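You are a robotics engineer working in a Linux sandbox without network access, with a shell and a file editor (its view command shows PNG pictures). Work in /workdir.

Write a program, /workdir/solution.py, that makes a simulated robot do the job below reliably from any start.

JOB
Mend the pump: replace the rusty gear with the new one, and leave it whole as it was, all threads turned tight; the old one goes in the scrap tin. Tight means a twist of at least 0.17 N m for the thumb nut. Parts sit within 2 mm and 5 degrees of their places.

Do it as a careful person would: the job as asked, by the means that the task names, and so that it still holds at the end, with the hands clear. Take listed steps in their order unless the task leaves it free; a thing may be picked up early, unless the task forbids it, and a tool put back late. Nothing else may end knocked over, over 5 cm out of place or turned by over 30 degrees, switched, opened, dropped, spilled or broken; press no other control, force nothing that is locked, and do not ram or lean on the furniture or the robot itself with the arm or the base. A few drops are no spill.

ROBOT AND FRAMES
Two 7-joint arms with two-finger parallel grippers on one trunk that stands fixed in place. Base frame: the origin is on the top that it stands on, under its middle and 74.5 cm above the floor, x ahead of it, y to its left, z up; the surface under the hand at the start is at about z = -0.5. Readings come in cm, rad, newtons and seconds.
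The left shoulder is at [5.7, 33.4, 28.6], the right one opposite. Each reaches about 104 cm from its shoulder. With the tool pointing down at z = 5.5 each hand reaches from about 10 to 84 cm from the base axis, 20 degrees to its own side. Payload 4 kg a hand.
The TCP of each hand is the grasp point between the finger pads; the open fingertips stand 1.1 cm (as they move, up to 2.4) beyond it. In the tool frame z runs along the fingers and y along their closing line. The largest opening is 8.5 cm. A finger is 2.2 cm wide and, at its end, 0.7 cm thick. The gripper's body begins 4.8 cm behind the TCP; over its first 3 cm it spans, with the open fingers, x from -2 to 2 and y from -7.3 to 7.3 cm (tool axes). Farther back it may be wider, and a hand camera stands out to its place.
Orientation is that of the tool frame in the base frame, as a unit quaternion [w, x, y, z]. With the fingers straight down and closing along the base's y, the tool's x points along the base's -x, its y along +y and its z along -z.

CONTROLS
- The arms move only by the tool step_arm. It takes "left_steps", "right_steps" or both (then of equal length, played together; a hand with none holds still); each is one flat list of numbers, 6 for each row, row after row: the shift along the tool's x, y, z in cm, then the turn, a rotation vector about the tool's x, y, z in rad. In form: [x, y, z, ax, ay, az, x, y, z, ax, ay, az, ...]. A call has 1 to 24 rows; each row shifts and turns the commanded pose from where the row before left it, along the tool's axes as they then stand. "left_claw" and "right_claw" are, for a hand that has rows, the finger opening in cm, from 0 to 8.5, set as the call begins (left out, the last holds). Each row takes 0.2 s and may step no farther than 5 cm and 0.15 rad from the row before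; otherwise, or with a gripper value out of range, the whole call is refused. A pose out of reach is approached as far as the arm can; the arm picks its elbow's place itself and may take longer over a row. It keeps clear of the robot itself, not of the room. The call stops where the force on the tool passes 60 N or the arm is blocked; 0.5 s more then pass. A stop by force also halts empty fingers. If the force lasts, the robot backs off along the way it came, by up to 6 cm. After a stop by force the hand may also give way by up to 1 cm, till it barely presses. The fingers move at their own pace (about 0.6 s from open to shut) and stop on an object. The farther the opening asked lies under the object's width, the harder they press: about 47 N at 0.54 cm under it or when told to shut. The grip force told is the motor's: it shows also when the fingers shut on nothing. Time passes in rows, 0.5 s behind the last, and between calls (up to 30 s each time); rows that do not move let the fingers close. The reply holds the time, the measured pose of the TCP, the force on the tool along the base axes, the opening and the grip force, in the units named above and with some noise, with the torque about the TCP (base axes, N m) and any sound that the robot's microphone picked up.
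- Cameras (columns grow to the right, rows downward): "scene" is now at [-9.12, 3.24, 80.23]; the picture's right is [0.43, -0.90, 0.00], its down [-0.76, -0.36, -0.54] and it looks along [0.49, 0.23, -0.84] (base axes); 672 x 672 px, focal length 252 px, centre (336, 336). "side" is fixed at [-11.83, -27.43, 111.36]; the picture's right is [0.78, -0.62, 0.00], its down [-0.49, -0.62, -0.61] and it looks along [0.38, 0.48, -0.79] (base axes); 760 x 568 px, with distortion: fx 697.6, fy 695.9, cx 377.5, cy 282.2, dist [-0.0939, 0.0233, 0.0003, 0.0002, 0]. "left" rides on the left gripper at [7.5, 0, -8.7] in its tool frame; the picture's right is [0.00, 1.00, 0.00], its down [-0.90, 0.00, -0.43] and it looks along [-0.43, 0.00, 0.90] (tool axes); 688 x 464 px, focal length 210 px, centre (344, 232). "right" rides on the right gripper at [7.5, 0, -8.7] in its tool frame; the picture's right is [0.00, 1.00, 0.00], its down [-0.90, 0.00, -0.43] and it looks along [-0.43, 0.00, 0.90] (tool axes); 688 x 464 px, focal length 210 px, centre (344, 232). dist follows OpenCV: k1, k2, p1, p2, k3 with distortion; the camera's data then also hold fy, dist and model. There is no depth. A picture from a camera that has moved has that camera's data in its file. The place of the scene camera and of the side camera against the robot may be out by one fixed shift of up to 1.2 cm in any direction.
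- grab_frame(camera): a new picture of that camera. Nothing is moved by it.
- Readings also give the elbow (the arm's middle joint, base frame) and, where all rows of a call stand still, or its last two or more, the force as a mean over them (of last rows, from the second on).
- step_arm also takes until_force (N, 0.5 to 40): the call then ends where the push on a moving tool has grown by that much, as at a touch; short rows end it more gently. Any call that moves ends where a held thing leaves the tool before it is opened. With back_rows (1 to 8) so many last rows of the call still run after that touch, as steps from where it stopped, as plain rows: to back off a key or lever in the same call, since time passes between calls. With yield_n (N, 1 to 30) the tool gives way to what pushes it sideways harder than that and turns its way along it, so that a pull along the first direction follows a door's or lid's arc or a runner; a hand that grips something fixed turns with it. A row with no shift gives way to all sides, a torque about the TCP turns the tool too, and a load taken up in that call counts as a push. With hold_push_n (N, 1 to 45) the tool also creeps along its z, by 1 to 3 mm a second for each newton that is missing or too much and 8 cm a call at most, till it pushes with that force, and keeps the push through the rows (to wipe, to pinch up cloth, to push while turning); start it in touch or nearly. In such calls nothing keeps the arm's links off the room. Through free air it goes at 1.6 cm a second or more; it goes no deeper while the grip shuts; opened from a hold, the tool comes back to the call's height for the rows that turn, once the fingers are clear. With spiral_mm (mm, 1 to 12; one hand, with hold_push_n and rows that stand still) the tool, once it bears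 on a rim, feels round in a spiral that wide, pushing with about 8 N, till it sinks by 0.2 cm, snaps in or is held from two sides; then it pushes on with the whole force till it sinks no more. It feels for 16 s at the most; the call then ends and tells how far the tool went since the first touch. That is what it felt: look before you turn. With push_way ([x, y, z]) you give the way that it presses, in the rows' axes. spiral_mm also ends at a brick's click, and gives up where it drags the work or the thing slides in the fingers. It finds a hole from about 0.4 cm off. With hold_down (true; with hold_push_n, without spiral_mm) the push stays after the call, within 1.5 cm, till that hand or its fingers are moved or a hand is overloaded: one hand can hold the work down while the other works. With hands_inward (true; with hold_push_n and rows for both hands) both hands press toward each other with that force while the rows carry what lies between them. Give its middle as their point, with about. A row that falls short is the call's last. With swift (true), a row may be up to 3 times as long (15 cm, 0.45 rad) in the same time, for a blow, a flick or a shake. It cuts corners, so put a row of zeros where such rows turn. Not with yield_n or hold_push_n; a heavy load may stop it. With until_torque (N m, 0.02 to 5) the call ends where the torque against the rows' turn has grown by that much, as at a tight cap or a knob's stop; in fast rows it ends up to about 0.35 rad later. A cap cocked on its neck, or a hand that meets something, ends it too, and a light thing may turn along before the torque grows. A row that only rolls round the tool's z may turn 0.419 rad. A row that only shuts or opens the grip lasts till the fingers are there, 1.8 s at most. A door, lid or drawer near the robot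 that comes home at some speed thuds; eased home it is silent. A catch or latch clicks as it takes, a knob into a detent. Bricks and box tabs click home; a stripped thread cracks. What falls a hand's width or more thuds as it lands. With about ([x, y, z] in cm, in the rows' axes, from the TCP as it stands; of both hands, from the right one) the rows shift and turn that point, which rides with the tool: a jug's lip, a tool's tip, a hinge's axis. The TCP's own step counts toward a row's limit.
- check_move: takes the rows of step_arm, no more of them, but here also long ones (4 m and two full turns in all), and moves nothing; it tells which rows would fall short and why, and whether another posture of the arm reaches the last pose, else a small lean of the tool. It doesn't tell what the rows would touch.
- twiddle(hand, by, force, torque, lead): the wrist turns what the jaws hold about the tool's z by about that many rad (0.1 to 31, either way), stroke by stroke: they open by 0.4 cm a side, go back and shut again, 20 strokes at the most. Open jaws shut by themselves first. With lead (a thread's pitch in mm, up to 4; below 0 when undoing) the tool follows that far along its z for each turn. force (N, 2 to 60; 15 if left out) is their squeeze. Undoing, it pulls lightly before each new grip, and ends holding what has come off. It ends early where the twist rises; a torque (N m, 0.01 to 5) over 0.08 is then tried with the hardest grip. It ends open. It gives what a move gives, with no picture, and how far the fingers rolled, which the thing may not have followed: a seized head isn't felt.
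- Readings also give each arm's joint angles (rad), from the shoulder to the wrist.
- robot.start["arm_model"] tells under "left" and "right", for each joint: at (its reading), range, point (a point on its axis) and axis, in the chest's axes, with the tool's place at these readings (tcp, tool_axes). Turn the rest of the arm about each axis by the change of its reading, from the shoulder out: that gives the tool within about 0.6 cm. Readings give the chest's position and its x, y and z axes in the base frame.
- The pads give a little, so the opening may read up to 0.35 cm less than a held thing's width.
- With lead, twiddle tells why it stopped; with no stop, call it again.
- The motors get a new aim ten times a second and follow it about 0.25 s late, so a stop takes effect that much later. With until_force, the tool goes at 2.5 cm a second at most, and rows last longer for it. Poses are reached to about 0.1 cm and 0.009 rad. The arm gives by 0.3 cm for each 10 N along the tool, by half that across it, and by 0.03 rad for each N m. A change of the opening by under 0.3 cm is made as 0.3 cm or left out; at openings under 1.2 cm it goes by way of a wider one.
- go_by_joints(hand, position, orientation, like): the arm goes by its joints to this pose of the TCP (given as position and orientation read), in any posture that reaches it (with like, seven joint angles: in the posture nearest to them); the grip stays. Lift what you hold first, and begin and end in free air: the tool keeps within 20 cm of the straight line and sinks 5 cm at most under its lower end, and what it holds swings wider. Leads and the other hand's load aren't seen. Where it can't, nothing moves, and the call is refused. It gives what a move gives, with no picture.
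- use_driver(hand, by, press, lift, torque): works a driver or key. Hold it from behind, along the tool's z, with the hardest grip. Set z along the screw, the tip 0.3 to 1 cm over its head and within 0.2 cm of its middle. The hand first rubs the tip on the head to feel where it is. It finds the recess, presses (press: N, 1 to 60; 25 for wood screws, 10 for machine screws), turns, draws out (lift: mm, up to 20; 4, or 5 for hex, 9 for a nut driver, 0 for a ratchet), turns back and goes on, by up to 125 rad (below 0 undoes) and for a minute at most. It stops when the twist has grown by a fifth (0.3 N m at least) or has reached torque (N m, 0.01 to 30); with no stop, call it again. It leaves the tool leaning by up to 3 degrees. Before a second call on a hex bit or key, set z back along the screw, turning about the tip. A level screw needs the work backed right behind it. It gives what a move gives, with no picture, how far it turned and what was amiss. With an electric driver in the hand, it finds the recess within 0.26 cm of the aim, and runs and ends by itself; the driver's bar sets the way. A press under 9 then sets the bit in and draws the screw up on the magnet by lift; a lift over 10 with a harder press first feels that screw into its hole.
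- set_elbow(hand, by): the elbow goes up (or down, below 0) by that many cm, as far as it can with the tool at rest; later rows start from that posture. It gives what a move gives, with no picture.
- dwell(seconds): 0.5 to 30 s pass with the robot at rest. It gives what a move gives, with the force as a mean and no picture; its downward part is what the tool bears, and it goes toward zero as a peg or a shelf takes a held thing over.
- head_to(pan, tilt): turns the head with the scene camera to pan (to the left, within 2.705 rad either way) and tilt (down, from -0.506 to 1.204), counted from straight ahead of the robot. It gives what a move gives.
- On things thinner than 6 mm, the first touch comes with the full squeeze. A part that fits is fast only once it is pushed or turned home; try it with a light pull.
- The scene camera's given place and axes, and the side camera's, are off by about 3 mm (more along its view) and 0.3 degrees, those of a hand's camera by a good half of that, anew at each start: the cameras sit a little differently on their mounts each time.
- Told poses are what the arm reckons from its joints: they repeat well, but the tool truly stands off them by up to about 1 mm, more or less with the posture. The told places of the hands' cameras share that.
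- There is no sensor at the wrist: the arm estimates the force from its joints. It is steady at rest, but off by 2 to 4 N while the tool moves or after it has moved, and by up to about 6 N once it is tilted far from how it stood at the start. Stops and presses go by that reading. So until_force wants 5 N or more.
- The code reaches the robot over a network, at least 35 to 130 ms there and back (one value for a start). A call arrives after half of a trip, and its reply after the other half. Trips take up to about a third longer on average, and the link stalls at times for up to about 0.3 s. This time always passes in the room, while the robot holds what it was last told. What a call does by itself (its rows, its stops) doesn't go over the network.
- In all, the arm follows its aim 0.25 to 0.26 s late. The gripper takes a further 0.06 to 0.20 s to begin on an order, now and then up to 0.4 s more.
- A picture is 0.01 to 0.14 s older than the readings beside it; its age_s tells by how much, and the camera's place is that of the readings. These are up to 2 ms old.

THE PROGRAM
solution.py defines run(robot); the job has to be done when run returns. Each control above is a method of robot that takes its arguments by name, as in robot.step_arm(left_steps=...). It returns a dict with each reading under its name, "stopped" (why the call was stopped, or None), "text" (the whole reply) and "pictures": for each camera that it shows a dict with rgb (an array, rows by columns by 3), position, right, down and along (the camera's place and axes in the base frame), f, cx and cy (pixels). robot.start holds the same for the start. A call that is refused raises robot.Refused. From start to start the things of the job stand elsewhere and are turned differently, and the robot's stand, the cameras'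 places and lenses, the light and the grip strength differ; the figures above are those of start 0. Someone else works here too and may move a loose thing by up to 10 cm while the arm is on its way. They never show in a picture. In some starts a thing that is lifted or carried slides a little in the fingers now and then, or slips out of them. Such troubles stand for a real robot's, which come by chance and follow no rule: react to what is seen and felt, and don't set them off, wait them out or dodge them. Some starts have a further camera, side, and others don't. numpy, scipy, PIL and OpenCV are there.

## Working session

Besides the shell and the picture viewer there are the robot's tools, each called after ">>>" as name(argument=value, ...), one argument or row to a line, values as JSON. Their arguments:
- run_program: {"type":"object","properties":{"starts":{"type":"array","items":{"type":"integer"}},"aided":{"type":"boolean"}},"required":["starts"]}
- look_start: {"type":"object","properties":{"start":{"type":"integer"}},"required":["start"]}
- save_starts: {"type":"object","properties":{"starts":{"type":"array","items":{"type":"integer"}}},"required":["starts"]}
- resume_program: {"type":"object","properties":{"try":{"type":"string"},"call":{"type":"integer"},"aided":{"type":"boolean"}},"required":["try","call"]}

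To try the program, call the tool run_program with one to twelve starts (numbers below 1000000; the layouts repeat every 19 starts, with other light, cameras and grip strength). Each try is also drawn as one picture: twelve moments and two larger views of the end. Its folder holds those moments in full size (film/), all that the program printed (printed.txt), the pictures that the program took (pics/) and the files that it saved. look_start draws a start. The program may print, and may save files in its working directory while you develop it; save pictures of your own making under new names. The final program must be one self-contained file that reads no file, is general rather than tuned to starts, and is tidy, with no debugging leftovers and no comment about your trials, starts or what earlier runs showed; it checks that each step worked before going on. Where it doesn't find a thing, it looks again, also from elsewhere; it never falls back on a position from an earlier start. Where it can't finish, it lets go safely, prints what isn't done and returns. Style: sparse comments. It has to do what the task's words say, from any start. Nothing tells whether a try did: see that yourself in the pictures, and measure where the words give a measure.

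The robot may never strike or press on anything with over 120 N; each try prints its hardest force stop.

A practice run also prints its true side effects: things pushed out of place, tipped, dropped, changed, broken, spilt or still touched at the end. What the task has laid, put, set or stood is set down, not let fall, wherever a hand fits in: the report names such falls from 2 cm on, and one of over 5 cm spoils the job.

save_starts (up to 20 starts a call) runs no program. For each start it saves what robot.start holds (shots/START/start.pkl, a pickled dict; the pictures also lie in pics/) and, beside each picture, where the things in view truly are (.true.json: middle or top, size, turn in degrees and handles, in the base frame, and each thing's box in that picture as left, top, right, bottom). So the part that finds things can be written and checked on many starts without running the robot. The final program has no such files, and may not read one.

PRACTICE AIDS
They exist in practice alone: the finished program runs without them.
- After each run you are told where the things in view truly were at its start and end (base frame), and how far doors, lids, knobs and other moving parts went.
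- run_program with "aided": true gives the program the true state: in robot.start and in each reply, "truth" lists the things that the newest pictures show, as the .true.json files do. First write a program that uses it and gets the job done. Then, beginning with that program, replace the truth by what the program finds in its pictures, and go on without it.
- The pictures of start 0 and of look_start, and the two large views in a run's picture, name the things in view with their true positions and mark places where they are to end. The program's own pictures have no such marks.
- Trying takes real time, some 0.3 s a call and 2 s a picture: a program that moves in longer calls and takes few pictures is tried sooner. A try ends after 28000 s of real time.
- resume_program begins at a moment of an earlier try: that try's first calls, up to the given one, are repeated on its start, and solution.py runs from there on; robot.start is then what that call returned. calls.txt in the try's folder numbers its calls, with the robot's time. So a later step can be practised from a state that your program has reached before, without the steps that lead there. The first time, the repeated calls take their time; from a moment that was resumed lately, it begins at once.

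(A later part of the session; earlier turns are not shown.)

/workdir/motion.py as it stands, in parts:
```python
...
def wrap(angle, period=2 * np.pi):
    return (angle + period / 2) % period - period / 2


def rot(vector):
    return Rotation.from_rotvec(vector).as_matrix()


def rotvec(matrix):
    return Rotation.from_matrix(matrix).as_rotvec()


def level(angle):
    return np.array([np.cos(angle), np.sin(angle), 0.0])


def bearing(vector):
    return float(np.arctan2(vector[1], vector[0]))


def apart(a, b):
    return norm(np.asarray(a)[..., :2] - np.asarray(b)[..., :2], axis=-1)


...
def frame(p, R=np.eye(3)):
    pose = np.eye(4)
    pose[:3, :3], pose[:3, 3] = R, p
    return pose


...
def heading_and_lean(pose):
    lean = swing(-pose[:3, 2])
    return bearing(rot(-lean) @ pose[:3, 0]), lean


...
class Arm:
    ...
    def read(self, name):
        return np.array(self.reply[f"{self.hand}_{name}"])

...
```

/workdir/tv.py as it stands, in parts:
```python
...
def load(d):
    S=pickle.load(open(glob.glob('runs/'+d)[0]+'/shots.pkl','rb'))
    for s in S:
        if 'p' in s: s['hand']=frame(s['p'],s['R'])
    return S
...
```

```bash
cd /workdir && sed -n 1,360p job.py
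```

```text
# The job

DEPTH = 1.8  # how far beyond the TCP a part is held
PLAY = 1.2  # how much wider than a part the fingers open
CLEAR, CLOSE, SURVEY = 7.6, 10.0, 19.0  # heights over the board: to pass the pump, and to look
SWEEP = 2.8  # the wrist's swing to either side in a stroke
LEAD = SWEEP / np.pi * PITCH  # a nut's travel in a stroke
SLANTS = np.radians([-35, 55])  # within these the hand stays clear of the board


@dataclass(eq=False)
class Thing:
    name: str
    part: Part
    tint: tuple
    seat: np.ndarray = None  # its pose in the pump
    fitted: bool = True
    place: np.ndarray = None  # where it was last known to lie loose


@dataclass(eq=False)
class Load:
    thing: Thing
    width: float
    hold: np.ndarray  # its pose in the tool frame
    look: np.ndarray = None  # that pose as the hand's camera saw it

    @property
    def skew(self):
        """The tool's slant at which the load is upright."""
        return np.arctan2(self.hold[0, 2], -self.hold[2, 2])

    def rims(self, hand):
        return carry(hand @ self.hold, self.thing.part.rims[:, :3])


def hull(opening):
    """Points on the hand in the tool frame: fingertips, knuckles, camera and, last, the wrist."""
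    tip, half = fingertip(opening), opening / 2
    fingers = [(half, tip), (half + 0.8, tip), (half + 1.1, tip - 1.8), (half + 2.3, tip - 3.6), (half + 3.8, tip - 5.2)]
    points = [(x, side * y, z) for x in (-1.1, 0, 1.1) for side in (-1, 1) for y, z in fingers]
    return np.array(points + [(9.5, -3, -7.5), (9.5, 3, -7.5), (-5, 0, -20), (5, 0, -20), (0, 0, -36), (0, 0, -31)])


class Bench:
    """The working arm at the board: finds, takes and lays down loose things."""

    def __init__(self, robot):
        self.robot = robot
        self.arm, self.idle = Arm(robot, "left"), Arm(robot, "right")
        self.mount = np.zeros(6)
        self.board = self.pump = self.wood = self.load = self.kept_free = None
        self.views = []
        self.nuts = [Thing("thumb nut", NUT, BRASS, frame([x, y, NUT_SEAT])) for x, y in STUDS]
        self.cover = Thing("cover", COVER, STEEL, frame(COVER_SEAT * UP))
        self.drive = Thing("drive gear", DRIVE_GEAR, STEEL, frame([-AXLE, 0, GEAR_SEAT]))
        self.old = Thing("rusty gear", GEAR, RUST, frame([AXLE, 0, GEAR_SEAT]))
        self.new = Thing("new gear", GEAR, STEEL, fitted=False)
        self.tin = Thing("scrap tin", TIN, RED, fitted=False)
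        self.things = self.nuts + [self.cover, self.drive, self.old, self.new, self.tin]

    def over(self, p, height):
        return np.r_[p[:2], self.board[2, 3] + height]

    def assembly(self, without=None):
        """The parts that are in the pump or in the hand, with their poses."""
        parts = [(BODY, self.pump)] + [(thing.part, self.pump @ thing.seat) for thing in self.things if thing.fitted]
        if self.load:
            parts.append((self.load.thing.part, self.arm.pose @ self.load.hold))
        return [(part, pose) for part, pose in parts if part is not without]

    def skyline(self, points):
        """How high things may stand over the board at the points; the leaflet leans away beside it."""
        ground = points * [1, 1, 0] + self.board[2, 3] * UP
        hue, busy, seen = surface(self.views, ground)
        bare = (seen & (norm(hue - self.wood, axis=2) / 0.22 + busy / 0.65 < 1)).any(0)
        height = np.where(bare, 0, 2.5)
        for part, pose in self.assembly()[:-1 if self.load else None]:
            local = carry(inv(pose), ground)[:, :2]
            for x, y, half_x, half_y, radius, _, top in part.solids:
                near = norm(np.maximum(abs(local - [x, y]) - [half_x, half_y], 0), axis=1) < radius + 0.4
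                height[near] = np.maximum(height[near], pose[2, 3] + top - self.board[2, 3])
        return np.maximum(height, 2 * (abs(carry(inv(self.board), ground)[:, 1]) - BOARD_HALF[1] - 2))

    def strain(self, p):
        """By how many cm places lie outside the region where the upright hand turns freely."""
        reach = apart(p, self.arm.shoulder)
        sideways = abs(carry(inv(self.board), p)[..., 1])
        limits = [30 - reach, reach - 66, 23 - apart(p, self.idle.shoulder), 20 - apart(p, 0 * UP), sideways - 11]
        return np.maximum(limits, 0).sum(0)

    def free_spot(self, part, near):
        ground = carry(self.board, grid(BOARD_HALF[0], BOARD_HALF[1] - 0.5, 0.25))
        taken = self.skyline(ground.reshape(-1, 3)).reshape(ground.shape[:2]) > 0
        taken |= (abs(carry(inv(self.pump), ground)[..., :2]) < COVER.half + 2).all(2)
        if self.kept_free is not None and part is not COVER:
            taken |= (abs((ground - self.kept_free) @ self.board[:3, :2]) < COVER.half + 1).all(2)
        size = tuple(int(n) for n in 8 * np.maximum(part.half + 1.2, 3) + 1)
        room = cv2.blur(np.float32(~taken), size, borderType=cv2.BORDER_CONSTANT)
        cost = 400 * (1 - room) + apart(ground, near) + 6 * self.strain(ground)
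        return ground[np.unravel_index(cost.argmin(), cost.shape)]

    def choose(self, hands, costs, opening):
        """The cheapest of the hand's poses that the arm reaches, with clearance counted in."""
        hands = np.array(hands)
        points = np.array([carry(hand, hull(opening)) for hand in hands])
        tops = self.board[2, 3] + self.skyline(points.reshape(-1, 3)).reshape(points.shape[:2])
        reach = norm(points[:, -1] - self.arm.shoulder, axis=1)
        wrists = np.array([self.arm.wrist(hand) for hand in hands])
        limits = [reach - 69, 28 - reach, 12 - apart(points, 0 * UP).min(1), 14 - apart(points, self.idle.shoulder).min(1)]
        costs = costs + np.maximum(tops - points[..., 2], 0).sum(1) + 3 * np.maximum(limits, 0).sum(0)
        costs += 0.2 * abs(wrists - self.arm.wrist(self.arm.aim)) + 20 * np.maximum(abs(wrists) - 2.4, 0)
        for _ in range(30):
            hand = hands[costs.argmin()]
            if self.arm.reaches(self.route(hand)):
                return hand
            costs += 10 * np.exp(-((hands - hand)[:, :3, :3] ** 2).sum((1, 2)) / 0.2)
        raise Mishap("no pose for the hand is in reach")

    def check_load(self):
        if self.load and self.arm.width < 0.5 * self.load.width:
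            thing, self.load = self.load.thing, None
            thing.place = self.arm.p
            raise Mishap(f"the {thing.name} slipped out")

    def go(self, hand, **options):
        stop = self.arm.move(hand, **options)
        if stop:
            self.arm.rest(3)
        self.check_load()
        if stop:
            raise Mishap(stop)

    def route(self, hand):
        """Up, across and down to the pose, with the fingers and their load clear of the pump."""
        ends, height = [self.arm.aim, hand], hand[2, 3]
        for end in ends:
            hang = end[2, 3] - self.load.rims(end)[:, 2].min() if self.load else 0
            height = max(height, self.board[2, 3] + CLEAR + max(hang, 2.3) + 3 * norm(end[:2, 2]))
        return [raised(end, max(height - end[2, 3], 0)) for end in ends] + [hand]

    def travel(self, hand, claw=None):
        up, across, down = self.route(hand)
        if up[2, 3] > self.arm.aim[2, 3] + 0.2:
            self.go(up, pace=2)
        self.arm.straighten()
        self.go(across, claw=claw, pace=2.5 if self.load else 4)
        if down[2, 3] < across[2, 3]:
            self.go(down, pace=0.5, until_force=10)

    def snap(self):
        self.arm.rest(1)
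        picture = self.robot.grab_frame(camera=self.arm.hand)["pictures"][self.arm.hand]
        return View(picture, self.mount, self.arm.pose, self.arm.width)

    def circle(self, spot, height=CLOSE, turns=(2.1, 0, -2.1)):
        """Look at a spot from several sides, or from as near as the hand can come."""
        way = np.linspace(spot, self.board[:3, 3], 60)
        centre = way[self.strain(way).argmin()]
        turns, shortfall = np.array(turns), apart(centre, spot)
        if shortfall > 4:
            turns = np.clip(wrap(bearing(spot - centre) - self.arm.outward(centre) + 0.65 * turns), -2.6, 2.6)
        views = []
        for turn in sorted(turns, reverse=bool(self.arm.wrist(self.arm.aim) > turns.mean())):
            heading = self.arm.outward(centre) + turn
            p = self.over(centre - 3 * level(heading), min(height + 0.3 * shortfall, SURVEY + 3))
            try:
                self.travel(self.route(frame(p, tool(heading)))[1], None if self.load else 8.5)
            except Mishap as mishap:
                if str(mishap) != SHORT:
                    raise
            views.append(self.snap())
        self.views = views
        return views

    def known(self, thing, points):
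        """Which points lie on the other things whose places are known."""
        mask = np.zeros(np.shape(points)[:-1], bool)
        for other in self.things:
            if other is thing:
                continue
            if other.fitted and other.part is thing.part:
                mask |= apart(points, (self.pump @ other.seat)[:3, 3]) < other.part.half[1]
            elif other.place is not None and other.part is thing.part:
                mask |= apart(points, other.place) < 1.6 * other.part.half[1]
        return mask

    def candidates(self, thing, views, tried):
        """Spots where the views show something like the thing, the likeliest first."""
        ground = carry(self.board, grid(BOARD_HALF[0] + 10, BOARD_HALF[1] + 12, 0.25) + thing.part.middle * UP)
        hue, busy, seen = surface(views, ground.reshape(-1, 3))
        like, busy = (
            blur(((value * seen).sum(0) / (seen.sum(0) + 0.3)).reshape(ground.shape[:2]), 2.2 * thing.part.half[1])
            for value in (likeness(hue - self.wood, thing.tint), busy)
        )
        score = like ** 2 if thing.part in (COVER, TIN) else (like + 0.1) * busy
        score[(abs(carry(inv(self.board), ground)[..., :2]) > np.subtract(BOARD_HALF, 1)).any(2)] *= 0.25
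        score[(abs(carry(inv(self.pump), ground)[..., :2]) < COVER.half + 1.5).all(2)] *= 0.2
        for other in (self.cover, self.tin):
            if other is not thing and other.place is not None:
                score[apart(ground, other.place) < 7] *= 0.2
        if thing.place is not None:
            score /= 1 + (apart(ground, thing.place) / 14) ** 2
        for spot in tried:
            score[apart(ground, spot) < thing.part.half[1] + 0.5] = 0
        score[self.known(thing, ground)] = 0
        return [ground[at] for at in peaks(score, ground, 2 * thing.part.half[1], 3)]

    def tinted(self, thing, views, centre):
        """Whether what lies at the centre has the thing's colour rather than another's."""
        hue, _, seen = surface(views, centre + grid(1, 1, 0.2).reshape(-1, 3) * 0.6 * thing.part.half[1])
        share = {tint: (likeness(hue - self.wood, tint) * seen).sum() for tint in (BRASS, STEEL, RUST, thing.tint)}
        return share[thing.tint] > 0.4 * max(share.values())

    def recognise(self, thing, views, spot, lifts=(0,)):
        """The thing's match and pose near the spot, if it lies on a top at one of the heights."""
        part = thing.part
        reach = 1.2 + 0.3 * part.half[0]
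        shifts = grid(reach, reach, 0.2)[:, :, None] + np.outer(lifts, UP)
        others = self.assembly()[-1:] if self.load else ()
        freedom = FLAT if part is TIN else FREE
        score, pose = best_fit(views, part, part.resting(self.over(spot, 0)), shifts, freedom, others)
        centre, tip = part.centre(pose), swing(pose[:3, 2] * np.sign(pose[2, 2]))
        if norm(tip) * part.half[0] < 0.28:
            pose = refine(views, part, frame(centre, rot(-tip)) @ frame(-centre) @ pose, freedom * (LEVEL > 0), others)
        return score * (self.tinted(thing, views, centre) and not self.known(thing, centre)), pose

    def sightings(self, thing):
        """Ever wider searches for the thing, each giving a match and a pose."""
        tried = []
        stations = [(carry(self.board, [along, 0, 0]), SURVEY) for along in (0, 20, -20)]
        if thing.place is not None:
            stations = [(thing.place, CLOSE), (thing.place, SURVEY)] + stations
        for station, height in stations:
            views, looks = self.circle(station, height), []
            if height == CLOSE:
                yield self.recognise(thing, views, station)
                looks.append((views, station))
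            for spot in self.candidates(thing, views, tried):
                looks.append((self.circle(spot), spot))
                yield self.recognise(thing, *looks[-1])
                tried.append(spot)
            for self.views, spot in looks:
                yield self.recognise(thing, self.views, spot, np.arange(-1.5, 5.6, 0.5))

    def find(self, thing):
        best = 0, None
        for count, sighting in enumerate(self.sightings(thing)):
            best = max(best, sighting, key=lambda fit: fit[0])
            if best[0] > thing.part.sure * (1 if count < 7 else 0.8):
                thing.place = thing.part.centre(best[1])
                return best[1]
        raise Trouble(f"the {thing.name} is nowhere to be seen")

    def plan_grip(self, part, pose):
        """A pose for the hand, along the part's axis or else skewed about the closing line, and the width."""
        height, width = part.grips[0 if pose[2, 2] > 0.5 else -1]
        lowest = carry(pose, part.rims[:, :3])[:, 2].min()
        spins = [0, np.pi] if part is COVER else bearing(pose[2]) + np.arange(24) * np.pi / 12
        hands, costs = [], []
        for spin in spins:
            for skew in np.radians(np.arange(-145, 146, 5)):
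                R = pose[:3, :3] @ slanted(spin, skew)
                slant = np.arctan2(R[2, 0], -R[2, 2])
                if abs(slant - np.clip(slant, *SLANTS)) > 0.05 or abs(R[2, 1]) > 0.45:
                    continue
                hand = frame(carry(pose, (height + 0.7 * abs(np.sin(skew))) * UP) - DEPTH * R[:, 2], R)
                lift = max(0, lowest + 0.2 - carry(hand, hull(width))[:, 2].min())
                hands.append(raised(hand, lift))
                left_over = abs(skew - np.clip(skew, *SLANTS))
                costs.append(60 * left_over + 6 * (skew != 0) + 2 * abs(skew) + 8 * abs(R[2, 1]) + 5 * lift - slant)
        if not hands:
            raise Mishap("there is no way to grip it")
        return self.choose(hands, costs, width + PLAY), width

    def pick(self, thing, pose):
        hand, width = self.plan_grip(thing.part, pose)
        above = hand @ frame(-4.5 * UP)
        self.travel(above, width + PLAY)
        self.arm.settle(above)
        part, view = SUNK_GEAR if thing.fitted and thing.part is GEAR else thing.part, self.snap()
        seen = refine([view], part, pose, 0.1 * FLAT, spans=(3, 2, 1.5))
        if match([view], part, seen) < 0.45 * part.sure:
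            raise Mishap(f"the {thing.name} is no longer where it was")
        self.go(frame(part.centre(seen) - part.centre(pose)) @ hand, pace=0.5, until_force=8)
        hold = inv(hand) @ pose
        self.squeeze(thing, width)
        self.take_up(thing, width, hold)

    def squeeze(self, thing, width):
        self.arm.claw(0)
        if self.arm.width > width + 0.2:
            self.arm.rest(3)
        if abs(self.arm.width - width) > 0.45:
            self.arm.claw(width + PLAY)
            raise Mishap(f"the fingers missed the {thing.name}")

    def take_up(self, thing, width, hold):
        """Note how the gripped thing lies in the fingers, and lift it clear."""
        look = refine([self.snap().from_hand()], thing.part, hold, IN_FINGERS)
        start = self.arm.aim
        if self.arm.move(raised(start, 3.8 if thing.fitted else 1), pace=0.5, until_force=15) and self.arm.width > width / 2:
            self.arm.move(start, pace=0.3, until_force=25)
            self.arm.claw(width + PLAY)
            raise Mishap(f"the {thing.name} does not lift")
        self.load, thing.fitted, thing.place = Load(thing, width, hold, look), False, None
        self.check_load()
        self.arm.aim = self.arm.pose

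    def check_hold(self):
        """Follow a load that has slid in the fingers. Returns the picture, or None if it isn't recognised."""
        view, load = self.snap(), self.load
        self.check_load()
        part, views = load.thing.part, [view.from_hand()]
        swings = [frame(DEPTH * UP, rot([0, angle, 0])) @ frame(-DEPTH * UP) for angle in np.arange(-4, 5) * 0.12]
        shifts = grid(0.4, 0, 0.2) + np.outer(np.arange(-0.2, 0.9, 0.2), UP)
        score, look = best_fit(views, part, [turn @ load.look for turn in swings], shifts, IN_FINGERS)
        if score > 1.15 * match(views, part, load.look) + 0.05:
            load.hold, load.look = look @ inv(load.look) @ load.hold, look
        return view if score > 0.4 * part.sure else None

    def lower(self, hand, margin=0.8):
        """Go down till the load meets something; returns how far above the pose that is."""
        quick = self.arm.rows([raised(hand, margin)], 0.45)
        slow = [np.r_[-0.15 * hand[2, :3], 0, 0, 0]] * int((margin + 1.0) / 0.15)
        stop = self.arm.step(quick + slow, until_force=6)
        self.check_load()
        if stop == SHORT:
            raise Mishap(stop)
        return self.arm.p[2] - hand[2, 3]

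    def release(self):
        load, self.load = self.load, None
        load.thing.place = load.thing.part.centre(self.arm.pose @ load.hold)
        self.arm.claw(load.width + PLAY)
        self.arm.rest(1)
        self.arm.move(self.arm.aim @ frame(-3 * UP), pace=1)
        self.arm.aim = self.arm.pose

    def hand_over(self, spot, R):
        """The hand's pose, turned by R, at which the load rests on the spot."""
        centre = self.load.thing.part.centre(frame(0, R) @ self.load.hold)
        return frame(spot - [*centre[:2], self.load.rims(frame(0, R))[:, 2].min()], R)

    def put_aside(self, thing):
        """Stand the load on a free spot of the board, as nearly upright as the grip allows."""
        spot, slant = self.free_spot(thing.part, self.arm.p), np.clip(self.load.skew, *SLANTS)
        headings = np.arange(24) * np.pi / 12
        if thing is self.cover:
            headings = [heading_and_lean(self.board @ inv(self.load.hold))[0]]
        hand = self.choose([self.hand_over(spot, slanted(h, slant)) for h in headings], 0, self.load.width + PLAY)
        self.travel(raised(hand, 3))
        self.check_hold()
        hand = self.hand_over(spot, slanted(heading_and_lean(hand)[0], np.clip(self.load.skew, *SLANTS)))
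        self.go(raised(hand, 2), pace=0.5, until_force=8)
        if self.lower(hand) > 0.8:
            raise Mishap("something is in the way")
        self.release()
```

```bash
cd /workdir && sed -n '361,$p' job.py; cat tv.py; cat ed.py
```

```text
class Job(Bench):
    def park(self):
        """Draw the idle hand in and swing it away, but no farther from the board's line than need be."""
        arm = self.idle
        arm.move(raised(arm.aim, max(35 - arm.p[2], 0)))
        swings = arm.outward(arm.p) + np.sign(arm.shoulder[1]) * np.arange(0, 1.8, 0.1)
        places = np.array([arm.shoulder + 29 * level(angle) + 8 * UP for angle in np.clip(swings, -1.3, 1.3)])
        sideways = abs(carry(inv(self.board), places)[:, 1])
        arm.move(arm.upright(places[0]))
        for place in places[sideways <= max(24, sideways[0])][::-4][::-1]:
            arm.move(arm.upright(place))

    def spot_pump(self, guess):
        """Look down on the guessed pose; true if the cover is there."""
        self.board = guess
        self.arm, self.idle = sorted((self.arm, self.idle), key=lambda arm: abs(apart(arm.shoulder, guess[:3, 3]) - 47))
        self.park()
        above = self.arm.upright(self.over(guess[:3, 3], SURVEY + 2))
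        self.arm.move(raised(above, max(self.arm.p[2] - above[2, 3], 0)))
        self.arm.move(above)
        self.arm.straighten()
        poses = [spun(raised(guess, z), angle) for z in np.arange(1.2, 4.3, 0.75) for angle in np.arange(-3, 4) * 0.05]
        score, cover = best_fit([self.snap()], COVER, poses, grid(4, 4, 0.25), LEVEL)
        self.board = self.pump = cover @ inv(self.cover.seat)
        return score > 0.38

    def find_pump(self):
        self.arm.unwind()
        self.idle.unwind()
        pan, tilt = self.robot.start["head pan, tilt"]
        for way in (pan, 0.0, 0.7, -0.7):
            self.robot.head_to(pan=way, tilt=tilt)
            view = View(self.robot.grab_frame(camera="scene")["pictures"]["scene"])
            if any(self.spot_pump(guess) for guess in pump_guesses(view)):
                return self.measure_pump()
        raise Trouble("the pump is nowhere to be seen")

    def measure_pump(self):
        """Calibrate the hand's camera on the cover, tell the rusty end, and take the height by touch."""
        views = self.circle(self.pump[:3, 3], CLOSE + 0.3, (2.36, 0.8, -0.8, -2.36))
        covers = [best_fit([view], COVER, [self.pump @ self.cover.seat], grid(1.6, 1.6, 0.1), LEVEL)[1] for view in views]
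        cover = frame(np.mean(covers, 0)[:3, 3], covers[0][:3, :3])
        self.mount[:3] = np.mean([(cover - one)[:3, 3] @ view.told[:3, :3] for one, view in zip(covers, views)], 0)
        cover = refine(views, COVER, cover, LEVEL, self.assembly(COVER), mount=self.mount)
        self.pump = cover @ inv(self.cover.seat)
        hue, _, seen = surface(views, carry(self.pump, outline(0, 0, 9, 9, 1, 0)[:, :3]))
        self.wood = np.median(hue[seen], 0)
        shafts = [surface(views, carry(cover, disc(x, 0, 0.3, 2.0)[:, :3]))[0] for x in (-AXLE, AXLE)]
        if ((shafts[0] - shafts[1]) @ np.subtract(RUST, STEEL)).mean() > 0:
            self.pump = spun(self.pump, np.pi)
        self.board = self.pump
        boss = carry(self.pump, [1.2, 0, BOSS_TOP + fingertip(0)])
        hand = self.arm.upright(boss, wrap(bearing(self.pump[:3, 0]) - self.arm.outward(boss), np.pi))
        for _ in range(3):
            self.travel(raised(hand, 2), claw=0)
            error = self.lower(hand, 1.0)
            self.arm.move(raised(hand, 2.2))
            if abs(error) < 0.8:
                self.mount[:3] += error * views[0].told[2, :3]
                self.board = self.pump = raised(self.pump, error)
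                self.kept_free = self.free_spot(COVER, boss)
                return
        raise Trouble("the cover is not where it is seen")

    def track(self, views, reach=0.6):
        """Follow the pump, which has some play on the board; true if the views show it."""
        part, seat = (COVER, self.cover.seat) if self.cover.fitted else (BODY, np.eye(4))
        score, pose = best_fit(views, part, [self.pump @ seat], grid(reach, reach, 0.2), FLAT, self.assembly(part))
        if score > 0.5:
            self.pump = pose @ inv(seat)
        return score > 0.5

    def view_pump(self):
        for reach in (0.6, 11):
            views = self.circle(self.pump[:3, 3])
            if self.track(views, reach):
                return views
        raise Mishap("the pump is not to be seen")

    def rise(self, thing, views):
        """How far above its seat the views show the thing, or None if it is not on its axle."""
        part = SUNK_GEAR if thing.part is GEAR else thing.part
        poses = [spun(self.pump @ thing.seat, spin) for spin in part.spins]
        shifts = np.outer(np.arange(0, 1.3, 0.15), UP)
        score, pose = best_fit(views, part, poses, shifts, ON_AXLE, self.assembly(thing.part))
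        offset = (inv(self.pump @ thing.seat) @ pose)[:3, 3]
        return offset[2] if score > 0.8 * part.sure and norm(offset[:2]) < 0.25 else None

    def stroke(self, nut, height, way, **options):
        """Wind the open hand back, grip the nut at this height, and turn it: down for way 1, up for -1."""
        arm, p = self.arm, carry(self.pump @ nut.seat, (height + NUT.grips[0][0] + DEPTH) * UP)
        arm.claw(3.3)
        arm.aim = arm.pose
        arm.move(arm.upright(p))
        arm.twist(arm.wrist(arm.aim) - way * SWEEP)
        arm.settle(arm.upright(p))
        self.squeeze(nut, NUT.grips[0][1])
        return self.turn(way, **options)

    def turn(self, way, **options):
        """Turn the gripped nut as far as the wrist goes; returns its travel on the thread."""
        start = self.arm.wrist(self.arm.aim)
        angle = start + way * SWEEP
        self.arm.twist(angle, angle / (2 * np.pi) * PITCH, **options)
        return abs(start - self.arm.wrist(self.arm.aim)) / (2 * np.pi) * PITCH

    def threaded(self):
        """Whether the gripped nut withstands a light pull."""
        self.arm.rest(1)
        start, height = self.arm.aim, self.arm.p[2]
        self.arm.step(self.arm.rows([raised(start, 0.35)]) + [STILL] * 2)
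        held = self.arm.p[2] - height < 0.2
        self.arm.move(start)
        return held

    def unscrew(self, nut, height):
        top, (grip, width) = THREAD_TOP - NUT_SEAT, NUT.grips[0]
        hand = self.arm.upright(carry(self.pump @ nut.seat, (height + grip + DEPTH) * UP), -SWEEP + 0.3)
        self.travel(raised(hand, 2.5), claw=3.3)
        self.arm.settle(raised(hand, 2.5))
        self.go(hand, pace=0.5, until_force=8)
        for _ in range(14):
            height += self.stroke(nut, min(height, top - LEAD / 2), -1)
            if height > top and not self.threaded():
                return self.take_up(nut, width, frame((grip + DEPTH) * UP, tool(0)))
        self.arm.claw(3.3)
        raise Mishap("the nut does not come off")

    def take(self, thing):
        if thing.fitted:
            views = self.view_pump()
            height = 0 if thing is self.cover else self.rise(thing, views)
            if height is None:
                thing.fitted, thing.place = False, (self.pump @ thing.seat)[:3, 3]
            elif thing.part is NUT:
                return self.unscrew(thing, height)
            else:
                if thing.part is GEAR:
                    thing.seat = self.meshing(views)
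                return self.pick(thing, raised(self.pump @ thing.seat, height))
        pose = self.find(thing)
        if thing is self.cover and pose[:3, 0] @ self.pump[:3, 0] < 0:
            pose = spun(pose, np.pi)
        return self.pick(thing, pose)

    def meshing(self, views):
        """The seat of a gear whose teeth fall between the drive gear's."""
        poses = [spun(self.pump @ self.drive.seat, spin) for spin in np.arange(6) * TOOTH / 6]
        score, pose = best_fit(views, DRIVE_GEAR, poses, np.zeros(3), ON_AXLE * (FLAT > 0))
        if score > DRIVE_GEAR.sure:
            self.drive.seat = spun(frame(self.drive.seat[:3, 3]), bearing((inv(self.pump) @ pose)[:3, 0]))
        return spun(frame([AXLE, 0, GEAR_SEAT]), TOOTH / 2 - bearing(self.drive.seat[:3, 0]))

    def scrap(self, gear):
        tin = self.find(self.tin)
        spot = carry(tin, TIN_FLOOR * UP)
        ways = [(heading, slant) for heading in np.arange(24) * np.pi / 12 for slant in np.arange(0, 1.11, 0.1)]
        hands = [self.hand_over(spot, slanted(*way)) for way in ways]
        hand = self.choose(hands, [8 * abs(slant - self.load.skew) for _, slant in ways], self.load.width + PLAY)
        self.travel(raised(hand, 6))
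        view = self.snap()
        others = self.assembly()[-1:]
        if match([view], TIN, refine([view], TIN, tin, 0.3 * FLAT, others), others) < 0.4:
            raise Mishap("the tin is no longer where it was")
        if self.lower(hand, 1.2) > 1.4:
            raise Mishap("the gear does not reach the tin's floor")
        self.release()

    def hand_for(self, seat, wrist):
        """The hand's pose that puts the load on the seat, with the wrist as near that angle as may be."""
        target, part = self.pump @ seat, self.load.thing.part
        turn = wrap(wrist - self.arm.wrist(target @ inv(self.load.hold)))
        if part.period:
            turn -= wrap(turn, 2 * np.pi if part is COVER else part.period)
        return spun(target, turn) @ inv(self.load.hold)

    def insert(self, thing, seat, wrist, depth):
        """Slide the load down onto the seat; if it won't go, lay it down to be taken afresh."""
        for _ in range(2 if abs(self.load.skew) < 0.06 else 0):
            above = raised(self.hand_for(seat, wrist), depth + 1)
            self.travel(above)
            self.arm.settle(above)
            view = self.check_hold()
            if view is None or abs(self.load.skew) > 0.12:
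                break
            if thing is not self.cover:
                self.track([view], 0.2)
            hand = self.hand_for(seat, wrist)
            self.arm.settle(raised(hand, depth + 0.6))
            gap = self.lower(hand, depth + 0.4)
            if gap > 0.4:
                gap = self.coax(hand)
            if gap < 0.4:
                return
            self.go(raised(self.arm.aim, 1.5), pace=0.5)
        self.put_aside(thing)
        raise Mishap(f"the {thing.name} needs a fresh grip")

    def coax(self, hand):
        """Feel for the way in under a light push; returns how far above the pose the hand stays."""
        if self.load.thing.part is GEAR:
            self.arm.step([[0, 0, 0, 0, 0, 0.04 * way] for way in [1] * 3 + [-1] * 6 + [1] * 3], hold_push_n=4)
        if self.arm.p[2] - hand[2, 3] > 0.4:
            self.arm.step([STILL] * 2, hold_push_n=8, spiral_mm=3)
        self.check_load()
        self.arm.aim = self.arm.pose
        return self.arm.p[2] - hand[2, 3]

    def along_pump(self):
        return wrap(bearing(self.pump[:3, 0]) - self.arm.outward(self.pump[:3, 3]), np.pi)

    def fit_gear(self, gear):
        self.insert(gear, gear.seat, self.along_pump(), 2.8)
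        self.release()
        gear.fitted, gear.place = True, None
        height = self.rise(gear, self.view_pump())
        if height is None or height > 0.25:
            raise Mishap("the gear is not on its seat")

    def fit_cover(self, cover):
        self.insert(cover, cover.seat, 0, 3.5)
        self.release()
        views = self.circle(self.pump[:3, 3])
        pose = refine(views, COVER, self.pump @ cover.seat, FREE, self.assembly())
        corners = carry(inv(self.pump @ cover.seat) @ pose, [(x, y, 0) for x, y in STUDS])
        if match(views, COVER, pose, self.assembly()) < 0.55 or corners[:, 2].max() > 0.3:
            raise Mishap("the cover is not on its seat")
        cover.fitted, cover.place, self.kept_free = True, None, None
        self.track(views)

    def fit_nut(self, nut):
        height = THREAD_TOP - NUT_SEAT
        self.insert(nut, raised(nut.seat, height), SWEEP - 0.2, 1.0)
        self.load, nut.fitted = None, True
        for _ in range(4):
            height -= self.stroke(nut, height, 1)
            if height < THREAD_TOP - NUT_SEAT - 1.5 * LEAD and self.threaded():
                return self.tighten(nut, height)
        self.arm.claw(3.3)
        raise Mishap("the nut does not take the thread")

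    def tighten(self, nut, height):
        """Run the nut down and on till the fingers, at their hardest, slip on it: that is tight enough."""
        for _ in range(3):
            for _ in range(14):
                height -= self.stroke(nut, max(height, LEAD / 2), 1)
                if height < -PITCH:
                    break
            self.stroke(nut, 0, 1, pace=0.15, until_torque=0.2)
            resists = "torque" in (self.arm.reply["stopped"] or "")
            self.arm.claw(3.3)
            self.arm.aim = self.arm.pose
            height = self.rise(nut, self.view_pump())
            if height is None:
                break
            if resists and height < 0.15:
                return
        raise Mishap("the nut does not come tight")

    def bring(self, thing, finish):
        """Take the thing and hand it to finish, over again after a mishap."""
        for _ in range(8):
            try:
                if not self.load:
                    self.take(thing)
                elif finish == self.put_aside:
                    self.circle(self.arm.p, SURVEY)
                return finish(thing)
            except Mishap as mishap:
                print(f"Once more with the {thing.name}: {mishap}.")
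        raise Trouble(f"too many mishaps with the {thing.name}")

    def change_gear(self):
        self.new.seat = self.meshing(self.view_pump())
        self.bring(self.new, self.fit_gear)

    def withdraw(self):
        """Lay down what is still held, and take the hand away."""
        if self.load:
            try:
                self.put_aside(self.load.thing)
            except Trouble:
                self.arm.move(raised(self.arm.aim, -20), pace=0.4, until_force=6)
        self.arm.claw(min(self.arm.width + PLAY, 8.5))
        self.arm.move(raised(self.arm.aim, max(25 - self.arm.p[2], 0)))


def run(robot):
    job = Job(robot)
    steps = [("find the pump", job.find_pump, ())]
    steps += [(f"take off nut {n}", job.bring, (nut, job.put_aside)) for n, nut in enumerate(job.nuts, 1)]
    steps += [
        ("take off the cover", job.bring, (job.cover, job.put_aside)),
        ("put the rusty gear in the tin", job.bring, (job.old, job.scrap)),
        ("fit the new gear", job.change_gear, ()),
        ("refit the cover", job.bring, (job.cover, job.fit_cover)),
    ]
    steps += [(f"refit and tighten nut {n}", job.bring, (nut, job.fit_nut)) for n, nut in enumerate(job.nuts, 1)]
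    for index, (_, action, arguments) in enumerate(steps):
        try:
            action(*arguments)
        except (Trouble, robot.Refused) as trouble:
            print(f"Stopped: {trouble}. Not done: {', '.join(step[0] for step in steps[index:])}.")
            break
    else:
        print("The pump is mended.")
    job.withdraw()
exec(open('motion.py').read()+open('vision.py').read()+open('job.py').read())
import pickle,glob,time,sys
np.set_printoptions(precision=2,suppress=True,linewidth=200)
def load(d):
    S=pickle.load(open(glob.glob('runs/'+d)[0]+'/shots.pkl','rb'))
    for s in S:
        if 'p' in s: s['hand']=frame(s['p'],s['R'])
    return S
def pic(s): return s['rgb'] if s['rgb'].ndim==3 else cv2.imdecode(s['rgb'],1)
def mk(s,m=None): return View(dict(s,rgb=pic(s)),s['mount'] if m is None else m,s['hand'],s['w'])
def tpose(s,name,k=0):
    t=[t for t in s['truth'] if t['name']==name][k]
    return frame([*t['centre'][:2],t['centre'][2]-t['size'][2]/2],rot(UP*np.radians(t['yaw'])))
def draw(v,items,half=90,k=2.6,others=()):
    c=v.project(items[0][0].centre(items[0][1]))
    M=np.array([[k,0,k*(half-c[0])],[0,k,k*(half-c[1])]])
    im=cv2.warpAffine(np.uint8(v.rgb),M,(int(2*half*k),)*2,flags=cv2.INTER_CUBIC)
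    for part,pose in items:
        for u in v.edges(part,pose,others)[1]:
            cv2.circle(im,tuple(np.int32((M@np.r_[u,1])*16)),12,(0,255,0),-1,cv2.LINE_AA,4)
    return im
def sheet(c,n=3,f='/tmp/a.png'):
    c=c+[c[0]*0]*(-len(c)%n)
    cv2.imwrite(f,np.vstack([np.hstack(c[i:i+n]) for i in range(0,len(c),n)])[:,:,::-1])
def err(T,T0,per=360): return np.r_[T[:3,3]-T0[:3,3],wrap(np.degrees(bearing(T[:3,0])-bearing(T0[:3,0])),per)]
def tl(P): return round(np.degrees(np.arccos(np.clip(P[2,2],-1,1))),1)
if sys.argv[0]=='tv.py':   # tv.py RUN FROMCALL TOCALL
    S=[s for s in load(sys.argv[1]) if int(sys.argv[2])<=s['call']<=int(sys.argv[3])][:12]
    sheet([cv2.putText(cv2.resize(pic(s),(516,348),interpolation=cv2.INTER_AREA),f"{s['call']} {' '.join(s['by'][1:])}",(5,340),0,.6,(255,255,0),2) for s in S],3)
def sub(f, a, b):
    s = open('/workdir/' + f).read()
    assert s.count(a) == 1, (s.count(a), a)
    open('/workdir/' + f, 'w').write(s.replace(a, b))
def fn(f, name, text, indent='    '):
    """replace a whole function/method"""
    import re
    s = open('/workdir/' + f).read()
    a = s.index(f'\n{indent}def {name}(') + 1
    m = re.search(r'\n\n(?=%s[^ \n]|\n?[^ \n])' % indent, s[a:])
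    b = a + m.start() + 1 if m else len(s)
    text = text.strip('\n')
    open('/workdir/' + f, 'w').write(s[:a] + text + '\n' + s[b:] if text else s[:a - 1] + s[b:])
```

```bash
cd /workdir && cat > fk.py <<'E'
exec(open('motion.py').read())
import pickle,glob
np.set_printoptions(precision=2,suppress=True,linewidth=200)
def fk(m,q):
    T=np.eye(4)
    for a,p,ax,qq in zip(m['at'],m['point'],m['axis'],q):
        T=T@frame(p,rot(np.array(ax)*(qq-a)))@frame(-np.array(p))
    return T@frame(m['tcp'],np.array(m['tool_axes']).T)
E
python - <<'E'
exec(open('fk.py').read())
s=pickle.load(open('shots/0/start.pkl','rb'))
for h in ('left','right'):
    m=s['arm_model'][h]
    for k in m: print(h,k,np.array(m[k]).tolist())
for n in list(range(19))+[100,29]:
    s=pickle.load(open(f'shots/{n}/start.pkl','rb'))
    o=f'{n:3d}'
    for h in ('left','right'):
        sh=np.add(s['chest position'],s['arm_model'][h]['point'][1])
        p=np.array(s[h+'_position'])
        o+=f" | {p.round(0)} out {bearing(p-sh):.2f} r {apart(p,sh):.0f} {np.array(s[h+'_joint angles'])}"
    print(o)
E
```

```text
left at [-0.63582, 0.37263, 0.10961, 1.4015, -0.04049, 1.36869, -2.39564]
left range [[-3.05433, 3.05433], [-2.19911, 2.19911], [-3.05433, 3.05433], [0.03491, 2.53073], [-3.05433, 3.05433], [-2.04204, 2.04204], [-3.05433, 3.05433]]
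left point [[6.0, 33.0, -12.83], [5.68, 33.43, 0.0], [11.46, 38.49, 19.6], [18.05, 42.57, 39.17], [33.48, 55.96, 34.98], [41.12, 62.99, 32.86], [41.14, 62.99, 16.12]]
left axis [[0.0, 0.0, -1.0], [-0.5939, 0.8046, 0.0], [0.2929, 0.2162, 0.9314], [-0.6722, 0.7393, 0.0398], [0.7196, 0.6651, -0.1997], [-0.6787, 0.7344, 0.0001], [0.0006, 0.0008, -1.0]]
left slides [False, False, False, False, False, False, False]
left tcp [41.15, 63.0, 1.91]
left tool_axes [[-1.0, -0.0001, -0.0006], [-0.0001, 1.0, 0.0008], [0.0006, 0.0008, -1.0]]
right at [0.82833, 0.67649, 0.0171, 1.0451, -0.011, 1.42, 2.32862]
right range [[-3.05433, 3.05433], [-2.19911, 2.19911], [-3.05433, 3.05433], [0.03491, 2.53073], [-3.05433, 3.05433], [-2.04204, 2.04204], [-3.05433, 3.05433]]
right point [[6.0, -33.0, -12.83], [6.4, -33.36, 0.0], [15.77, -24.09, 16.41], [24.21, -13.95, 32.81], [37.91, 1.46, 29.67], [45.09, 9.08, 28.08], [45.08, 9.1, 11.34]]
right axis [[0.0, 0.0, 1.0], [-0.7368, 0.6761, 0.0], [-0.4233, -0.4613, -0.7798], [-0.7276, 0.6859, -0.0107], [-0.6793, -0.7183, 0.15], [-0.7265, 0.6871, 0.0002], [-0.0001, -0.0003, 1.0]]
right slides [False, False, False, False, False, False, False]
right tcp [45.08, 9.1, -2.87]
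right tool_axes [[-1.0, -0.0004, -0.0001], [-0.0004, 1.0, 0.0003], [0.0001, 0.0003, -1.0]]
  0 | [41. 63. 30.] out 0.70 r 46 [-0.64  0.37  0.11  1.4  -0.04  1.37 -2.4 ] | [45.  9. 26.] out 0.83 r 57 [ 0.83  0.68  0.02  1.04 -0.01  1.42  2.33]
  1 | [44. 45. 36.] out 0.30 r 39 [ 0.43  0.26  0.98  1.51 -0.21  1.49 -2.59] | [38.  2. 33.] out 0.85 r 47 [ 0.85  0.39  0.02  1.29 -0.01  1.46  2.31]
  2 | [42. 46. 27.] out 0.34 r 38 [ 0.33  0.28  0.89  1.74 -0.24  1.22 -2.52] | [38.  2. 27.] out 0.84 r 47 [ 0.83  0.41  0.    1.45 -0.    1.28  2.31]
  3 | [46. 57. 26.] out 0.53 r 47 [-0.23  0.43  0.49  1.49 -0.21  1.27 -2.4 ] | [38.  3. 27.] out 0.86 r 48 [ 0.84  0.43 -0.02  1.43  0.01  1.28  2.29]
  4 | [54.  7. 31.] out -0.50 r 54 [ 0.25  0.62 -0.51  1.04  0.29  1.54  2.46] | [ 49. -51.  27.] out -0.39 r 47 [ 0.09  0.47  0.76  1.47 -0.33  1.33 -2.44]
  5 | [37.  8. 33.] out -0.70 r 40 [ 0.42  0.23 -0.33  1.53  0.08  1.39  2.38] | [ 42. -35.  28.] out -0.03 r 36 [-1.    0.71 -1.67  1.74  0.71  1.51  2.38]
  6 | [49. 54. 30.] out 0.44 r 47 [ 0.06  0.48  0.83  1.39 -0.36  1.42 -2.38] | [38. -2. 31.] out 0.78 r 44 [ 0.73  0.32 -0.06  1.45  0.02  1.38  2.35]
  7 | [43. 17. 32.] out -0.42 r 40 [ 0.04  0.26 -0.48  1.56  0.12  1.35  2.61] | [ 49. -24.  26.] out 0.22 r 44 [-0.37  0.49 -0.88  1.57  0.39  1.26  2.57]
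  8 | [37. 27. 32.] out -0.18 r 31 [ 2.08 -0.54  1.31  1.83  0.53  1.48  2.29] | [38. -2. 32.] out 0.79 r 44 [ 0.72  0.32 -0.07  1.43  0.02  1.4   2.35]
  9 | [40. 23. 33.] out -0.30 r 36 [-0.72  0.44 -1.46  1.65  0.44  1.45  2.35] | [ 42. -18.  36.] out 0.40 r 39 [ 0.03  0.21 -0.45  1.46  0.09  1.49  2.67]
 10 | [44. 45. 30.] out 0.30 r 39 [ 0.42  0.29  0.97  1.65 -0.25  1.33 -2.55] | [45. -8. 34.] out 0.58 r 47 [ 0.41  0.39 -0.24  1.28  0.09  1.49  2.49]
 11 | [38. 44. 37.] out 0.31 r 33 [ 0.09  0.04  0.44  1.61 -0.02  1.49 -2.78] | [37.  6. 29.] out 0.90 r 50 [ 0.94  0.46  0.08  1.31 -0.04  1.38  2.28]
 12 | [39. 49. 35.] out 0.44 r 37 [ 0.05  0.14  0.59  1.58 -0.08  1.44 -2.59] | [38.  1. 34.] out 0.83 r 46 [ 0.83  0.36  0.01  1.29 -0.    1.49  2.33]
 13 | [42. 58. 35.] out 0.61 r 43 [-0.23  0.32  0.57  1.37 -0.17  1.51 -2.36] | [37.  3. 26.] out 0.87 r 48 [ 0.85  0.44 -0.    1.43  0.    1.27  2.29]
 14 | [47. 52. 32.] out 0.43 r 45 [-0.01  0.38  0.65  1.4  -0.23  1.44 -2.48] | [38.  1. 26.] out 0.83 r 46 [ 0.81  0.4  -0.    1.5   0.    1.23  2.33]
 15 | [46.  4. 37.] out -0.65 r 50 [ 0.54  0.45 -0.17  1.09  0.07  1.61  2.45] | [ 51. -38.  26.] out -0.11 r 45 [ 0.58  0.57  1.15  1.54 -0.53  1.38 -2.52]
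 16 | [46.  6. 36.] out -0.61 r 48 [ 0.29  0.46 -0.53  1.15  0.23  1.59  2.37] | [ 49. -40.  34.] out -0.15 r 44 [ 0.6   0.49  1.25  1.41 -0.46  1.57 -2.52]
 17 | [48. 37. 31.] out 0.08 r 41 [ 0.69  0.41  1.16  1.55 -0.38  1.43 -2.64] | [37. -4. 29.] out 0.75 r 43 [ 0.63  0.3  -0.14  1.54  0.04  1.3   2.36]
 18 | [44. 63. 30.] out 0.67 r 48 [-0.43  0.45  0.4   1.33 -0.17  1.4  -2.32] | [37.  3. 30.] out 0.86 r 48 [ 0.85  0.41  0.01  1.36 -0.    1.37  2.3 ]
100 | [46.  2. 36.] out -0.68 r 51 [ 0.56  0.49 -0.2   1.05  0.09  1.61  2.41] | [ 35. -29.  36.] out 0.12 r 29 [ 1.92 -0.55  1.13  1.75  0.49  1.64  2.33]
 29 | [40. 37. 33.] out 0.12 r 34 [ 1.92 -0.66  1.29  1.72  0.63  1.62  2.48] | [37. -4. 29.] out 0.76 r 43 [ 0.66  0.31 -0.11  1.55  0.04  1.28  2.36]
```

```bash
cd /workdir && python - <<'E'
exec(open('fk.py').read())
from scipy.optimize import least_squares
worst=[]
for d in sorted(glob.glob('shots/*')):
    n=int(d.split('/')[1])
    s=pickle.load(open(d+'/start.pkl','rb'))
    for h in ('left','right'):
        m=s['arm_model'][h]; sense=m['axis'][0][2]
        sh=np.array(m['point'][1]); q0=np.array(s[h+'_joint angles']); q0[6]=np.clip(q0[6],-1,1)
        T0=fk(m,q0); out=bearing(T0[:3,3]-sh); wr=wrap(heading_and_lean(T0)[0]-out)
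        like=np.array([sense*out,0.3,0,1.5,0,1.4,sense*wr])
        def res(q):
            T=fk(m,q); return np.r_[T[:3,3]-T0[:3,3],30*rotvec(T[:3,:3].T@T0[:3,:3]),0.02*(q-like)]
        q1=least_squares(res,like).x
        P=np.array([fk(m,q0+(q1-q0)*t)[:3,3] for t in np.linspace(0,1,21)])-T0[:3,3]
        sag=(np.array(s[h+'_elbow'])-s['chest position']-sh)@level(out+np.pi/2)
        q2=np.array([sense*out,0,0,1.62,0,1.52,sense*wr])
        Q=np.array([fk(m,q0+(q2-q0)*t)[:3,3] for t in np.linspace(0,1,21)])-T0[:3,3]
        worst.append((norm(P,axis=1).max().round(1),n,h,'sink',P[:,2].min().round(1),'sag',sag.round(1),'wr',round(wr,2),'| canon side',abs(Q@level(out+np.pi/2)).max().round(1),'out',(Q@level(out)).max().round(1),'sink',Q[:,2].min().round(1)))
for w in sorted(worst)[::-1][:22]: print(*w)
E
```

```text
12.0 111 right sink 0.0 sag 25.3 wr -1.95 | canon side 3.6 out 0.0 sink 0.0
11.3 65 left sink 0.0 sag 25.1 wr -1.91 | canon side 3.4 out 0.0 sink 0.0
11.1 103 left sink 0.0 sag 22.5 wr -1.78 | canon side 3.4 out 0.0 sink 0.0
9.9 29 left sink 0.0 sag 22.5 wr -1.78 | canon side 2.6 out 0.0 sink 0.0
9.8 86 left sink 0.0 sag -23.3 wr 1.86 | canon side 2.2 out 0.0 sink 0.0
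9.4 101 left sink 0.0 sag 21.4 wr -1.74 | canon side 2.1 out 0.0 sink 0.0
7.4 55 left sink 0.0 sag 19.8 wr -1.66 | canon side 1.5 out 0.0 sink 0.0
6.9 8 left sink 0.0 sag 20.0 wr -1.67 | canon side 1.8 out 0.0 sink 0.0
6.0 5 right sink -5.1 sag -22.7 wr 1.79 | canon side 0.4 out 0.0 sink -1.8
5.7 100 right sink 0.0 sag -20.7 wr 1.7 | canon side 0.8 out 2.0 sink 0.0
5.3 62 right sink -4.4 sag -21.0 wr 1.73 | canon side 0.8 out 0.0 sink -0.8
5.0 46 left sink -4.8 sag 19.6 wr -1.65 | canon side 0.8 out 0.0 sink -3.1
4.8 112 left sink -4.3 sag 19.4 wr -1.65 | canon side 0.5 out 0.0 sink -1.7
3.3 66 left sink -3.1 sag 16.0 wr -1.52 | canon side 0.5 out 0.0 sink -0.7
3.3 9 left sink -3.2 sag 15.2 wr -1.49 | canon side 0.4 out 0.0 sink -1.3
3.2 43 right sink -3.0 sag -15.3 wr 1.49 | canon side 0.6 out 0.0 sink -1.5
3.1 105 left sink -3.0 sag 14.9 wr -1.47 | canon side 0.4 out 0.0 sink -1.1
3.0 81 right sink -2.5 sag 14.4 wr -1.5 | canon side 1.0 out 0.0 sink 0.0
2.9 102 right sink -2.6 sag -15.1 wr 1.48 | canon side 0.5 out 0.0 sink -0.1
2.8 47 left sink -2.6 sag 14.5 wr -1.46 | canon side 0.5 out 0.0 sink -0.5
2.8 15 right sink -2.5 sag 14.4 wr -1.51 | canon side 1.0 out 0.0 sink 0.0
2.6 16 right sink -2.5 sag 13.5 wr -1.47 | canon side 0.5 out 0.0 sink -0.8
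```

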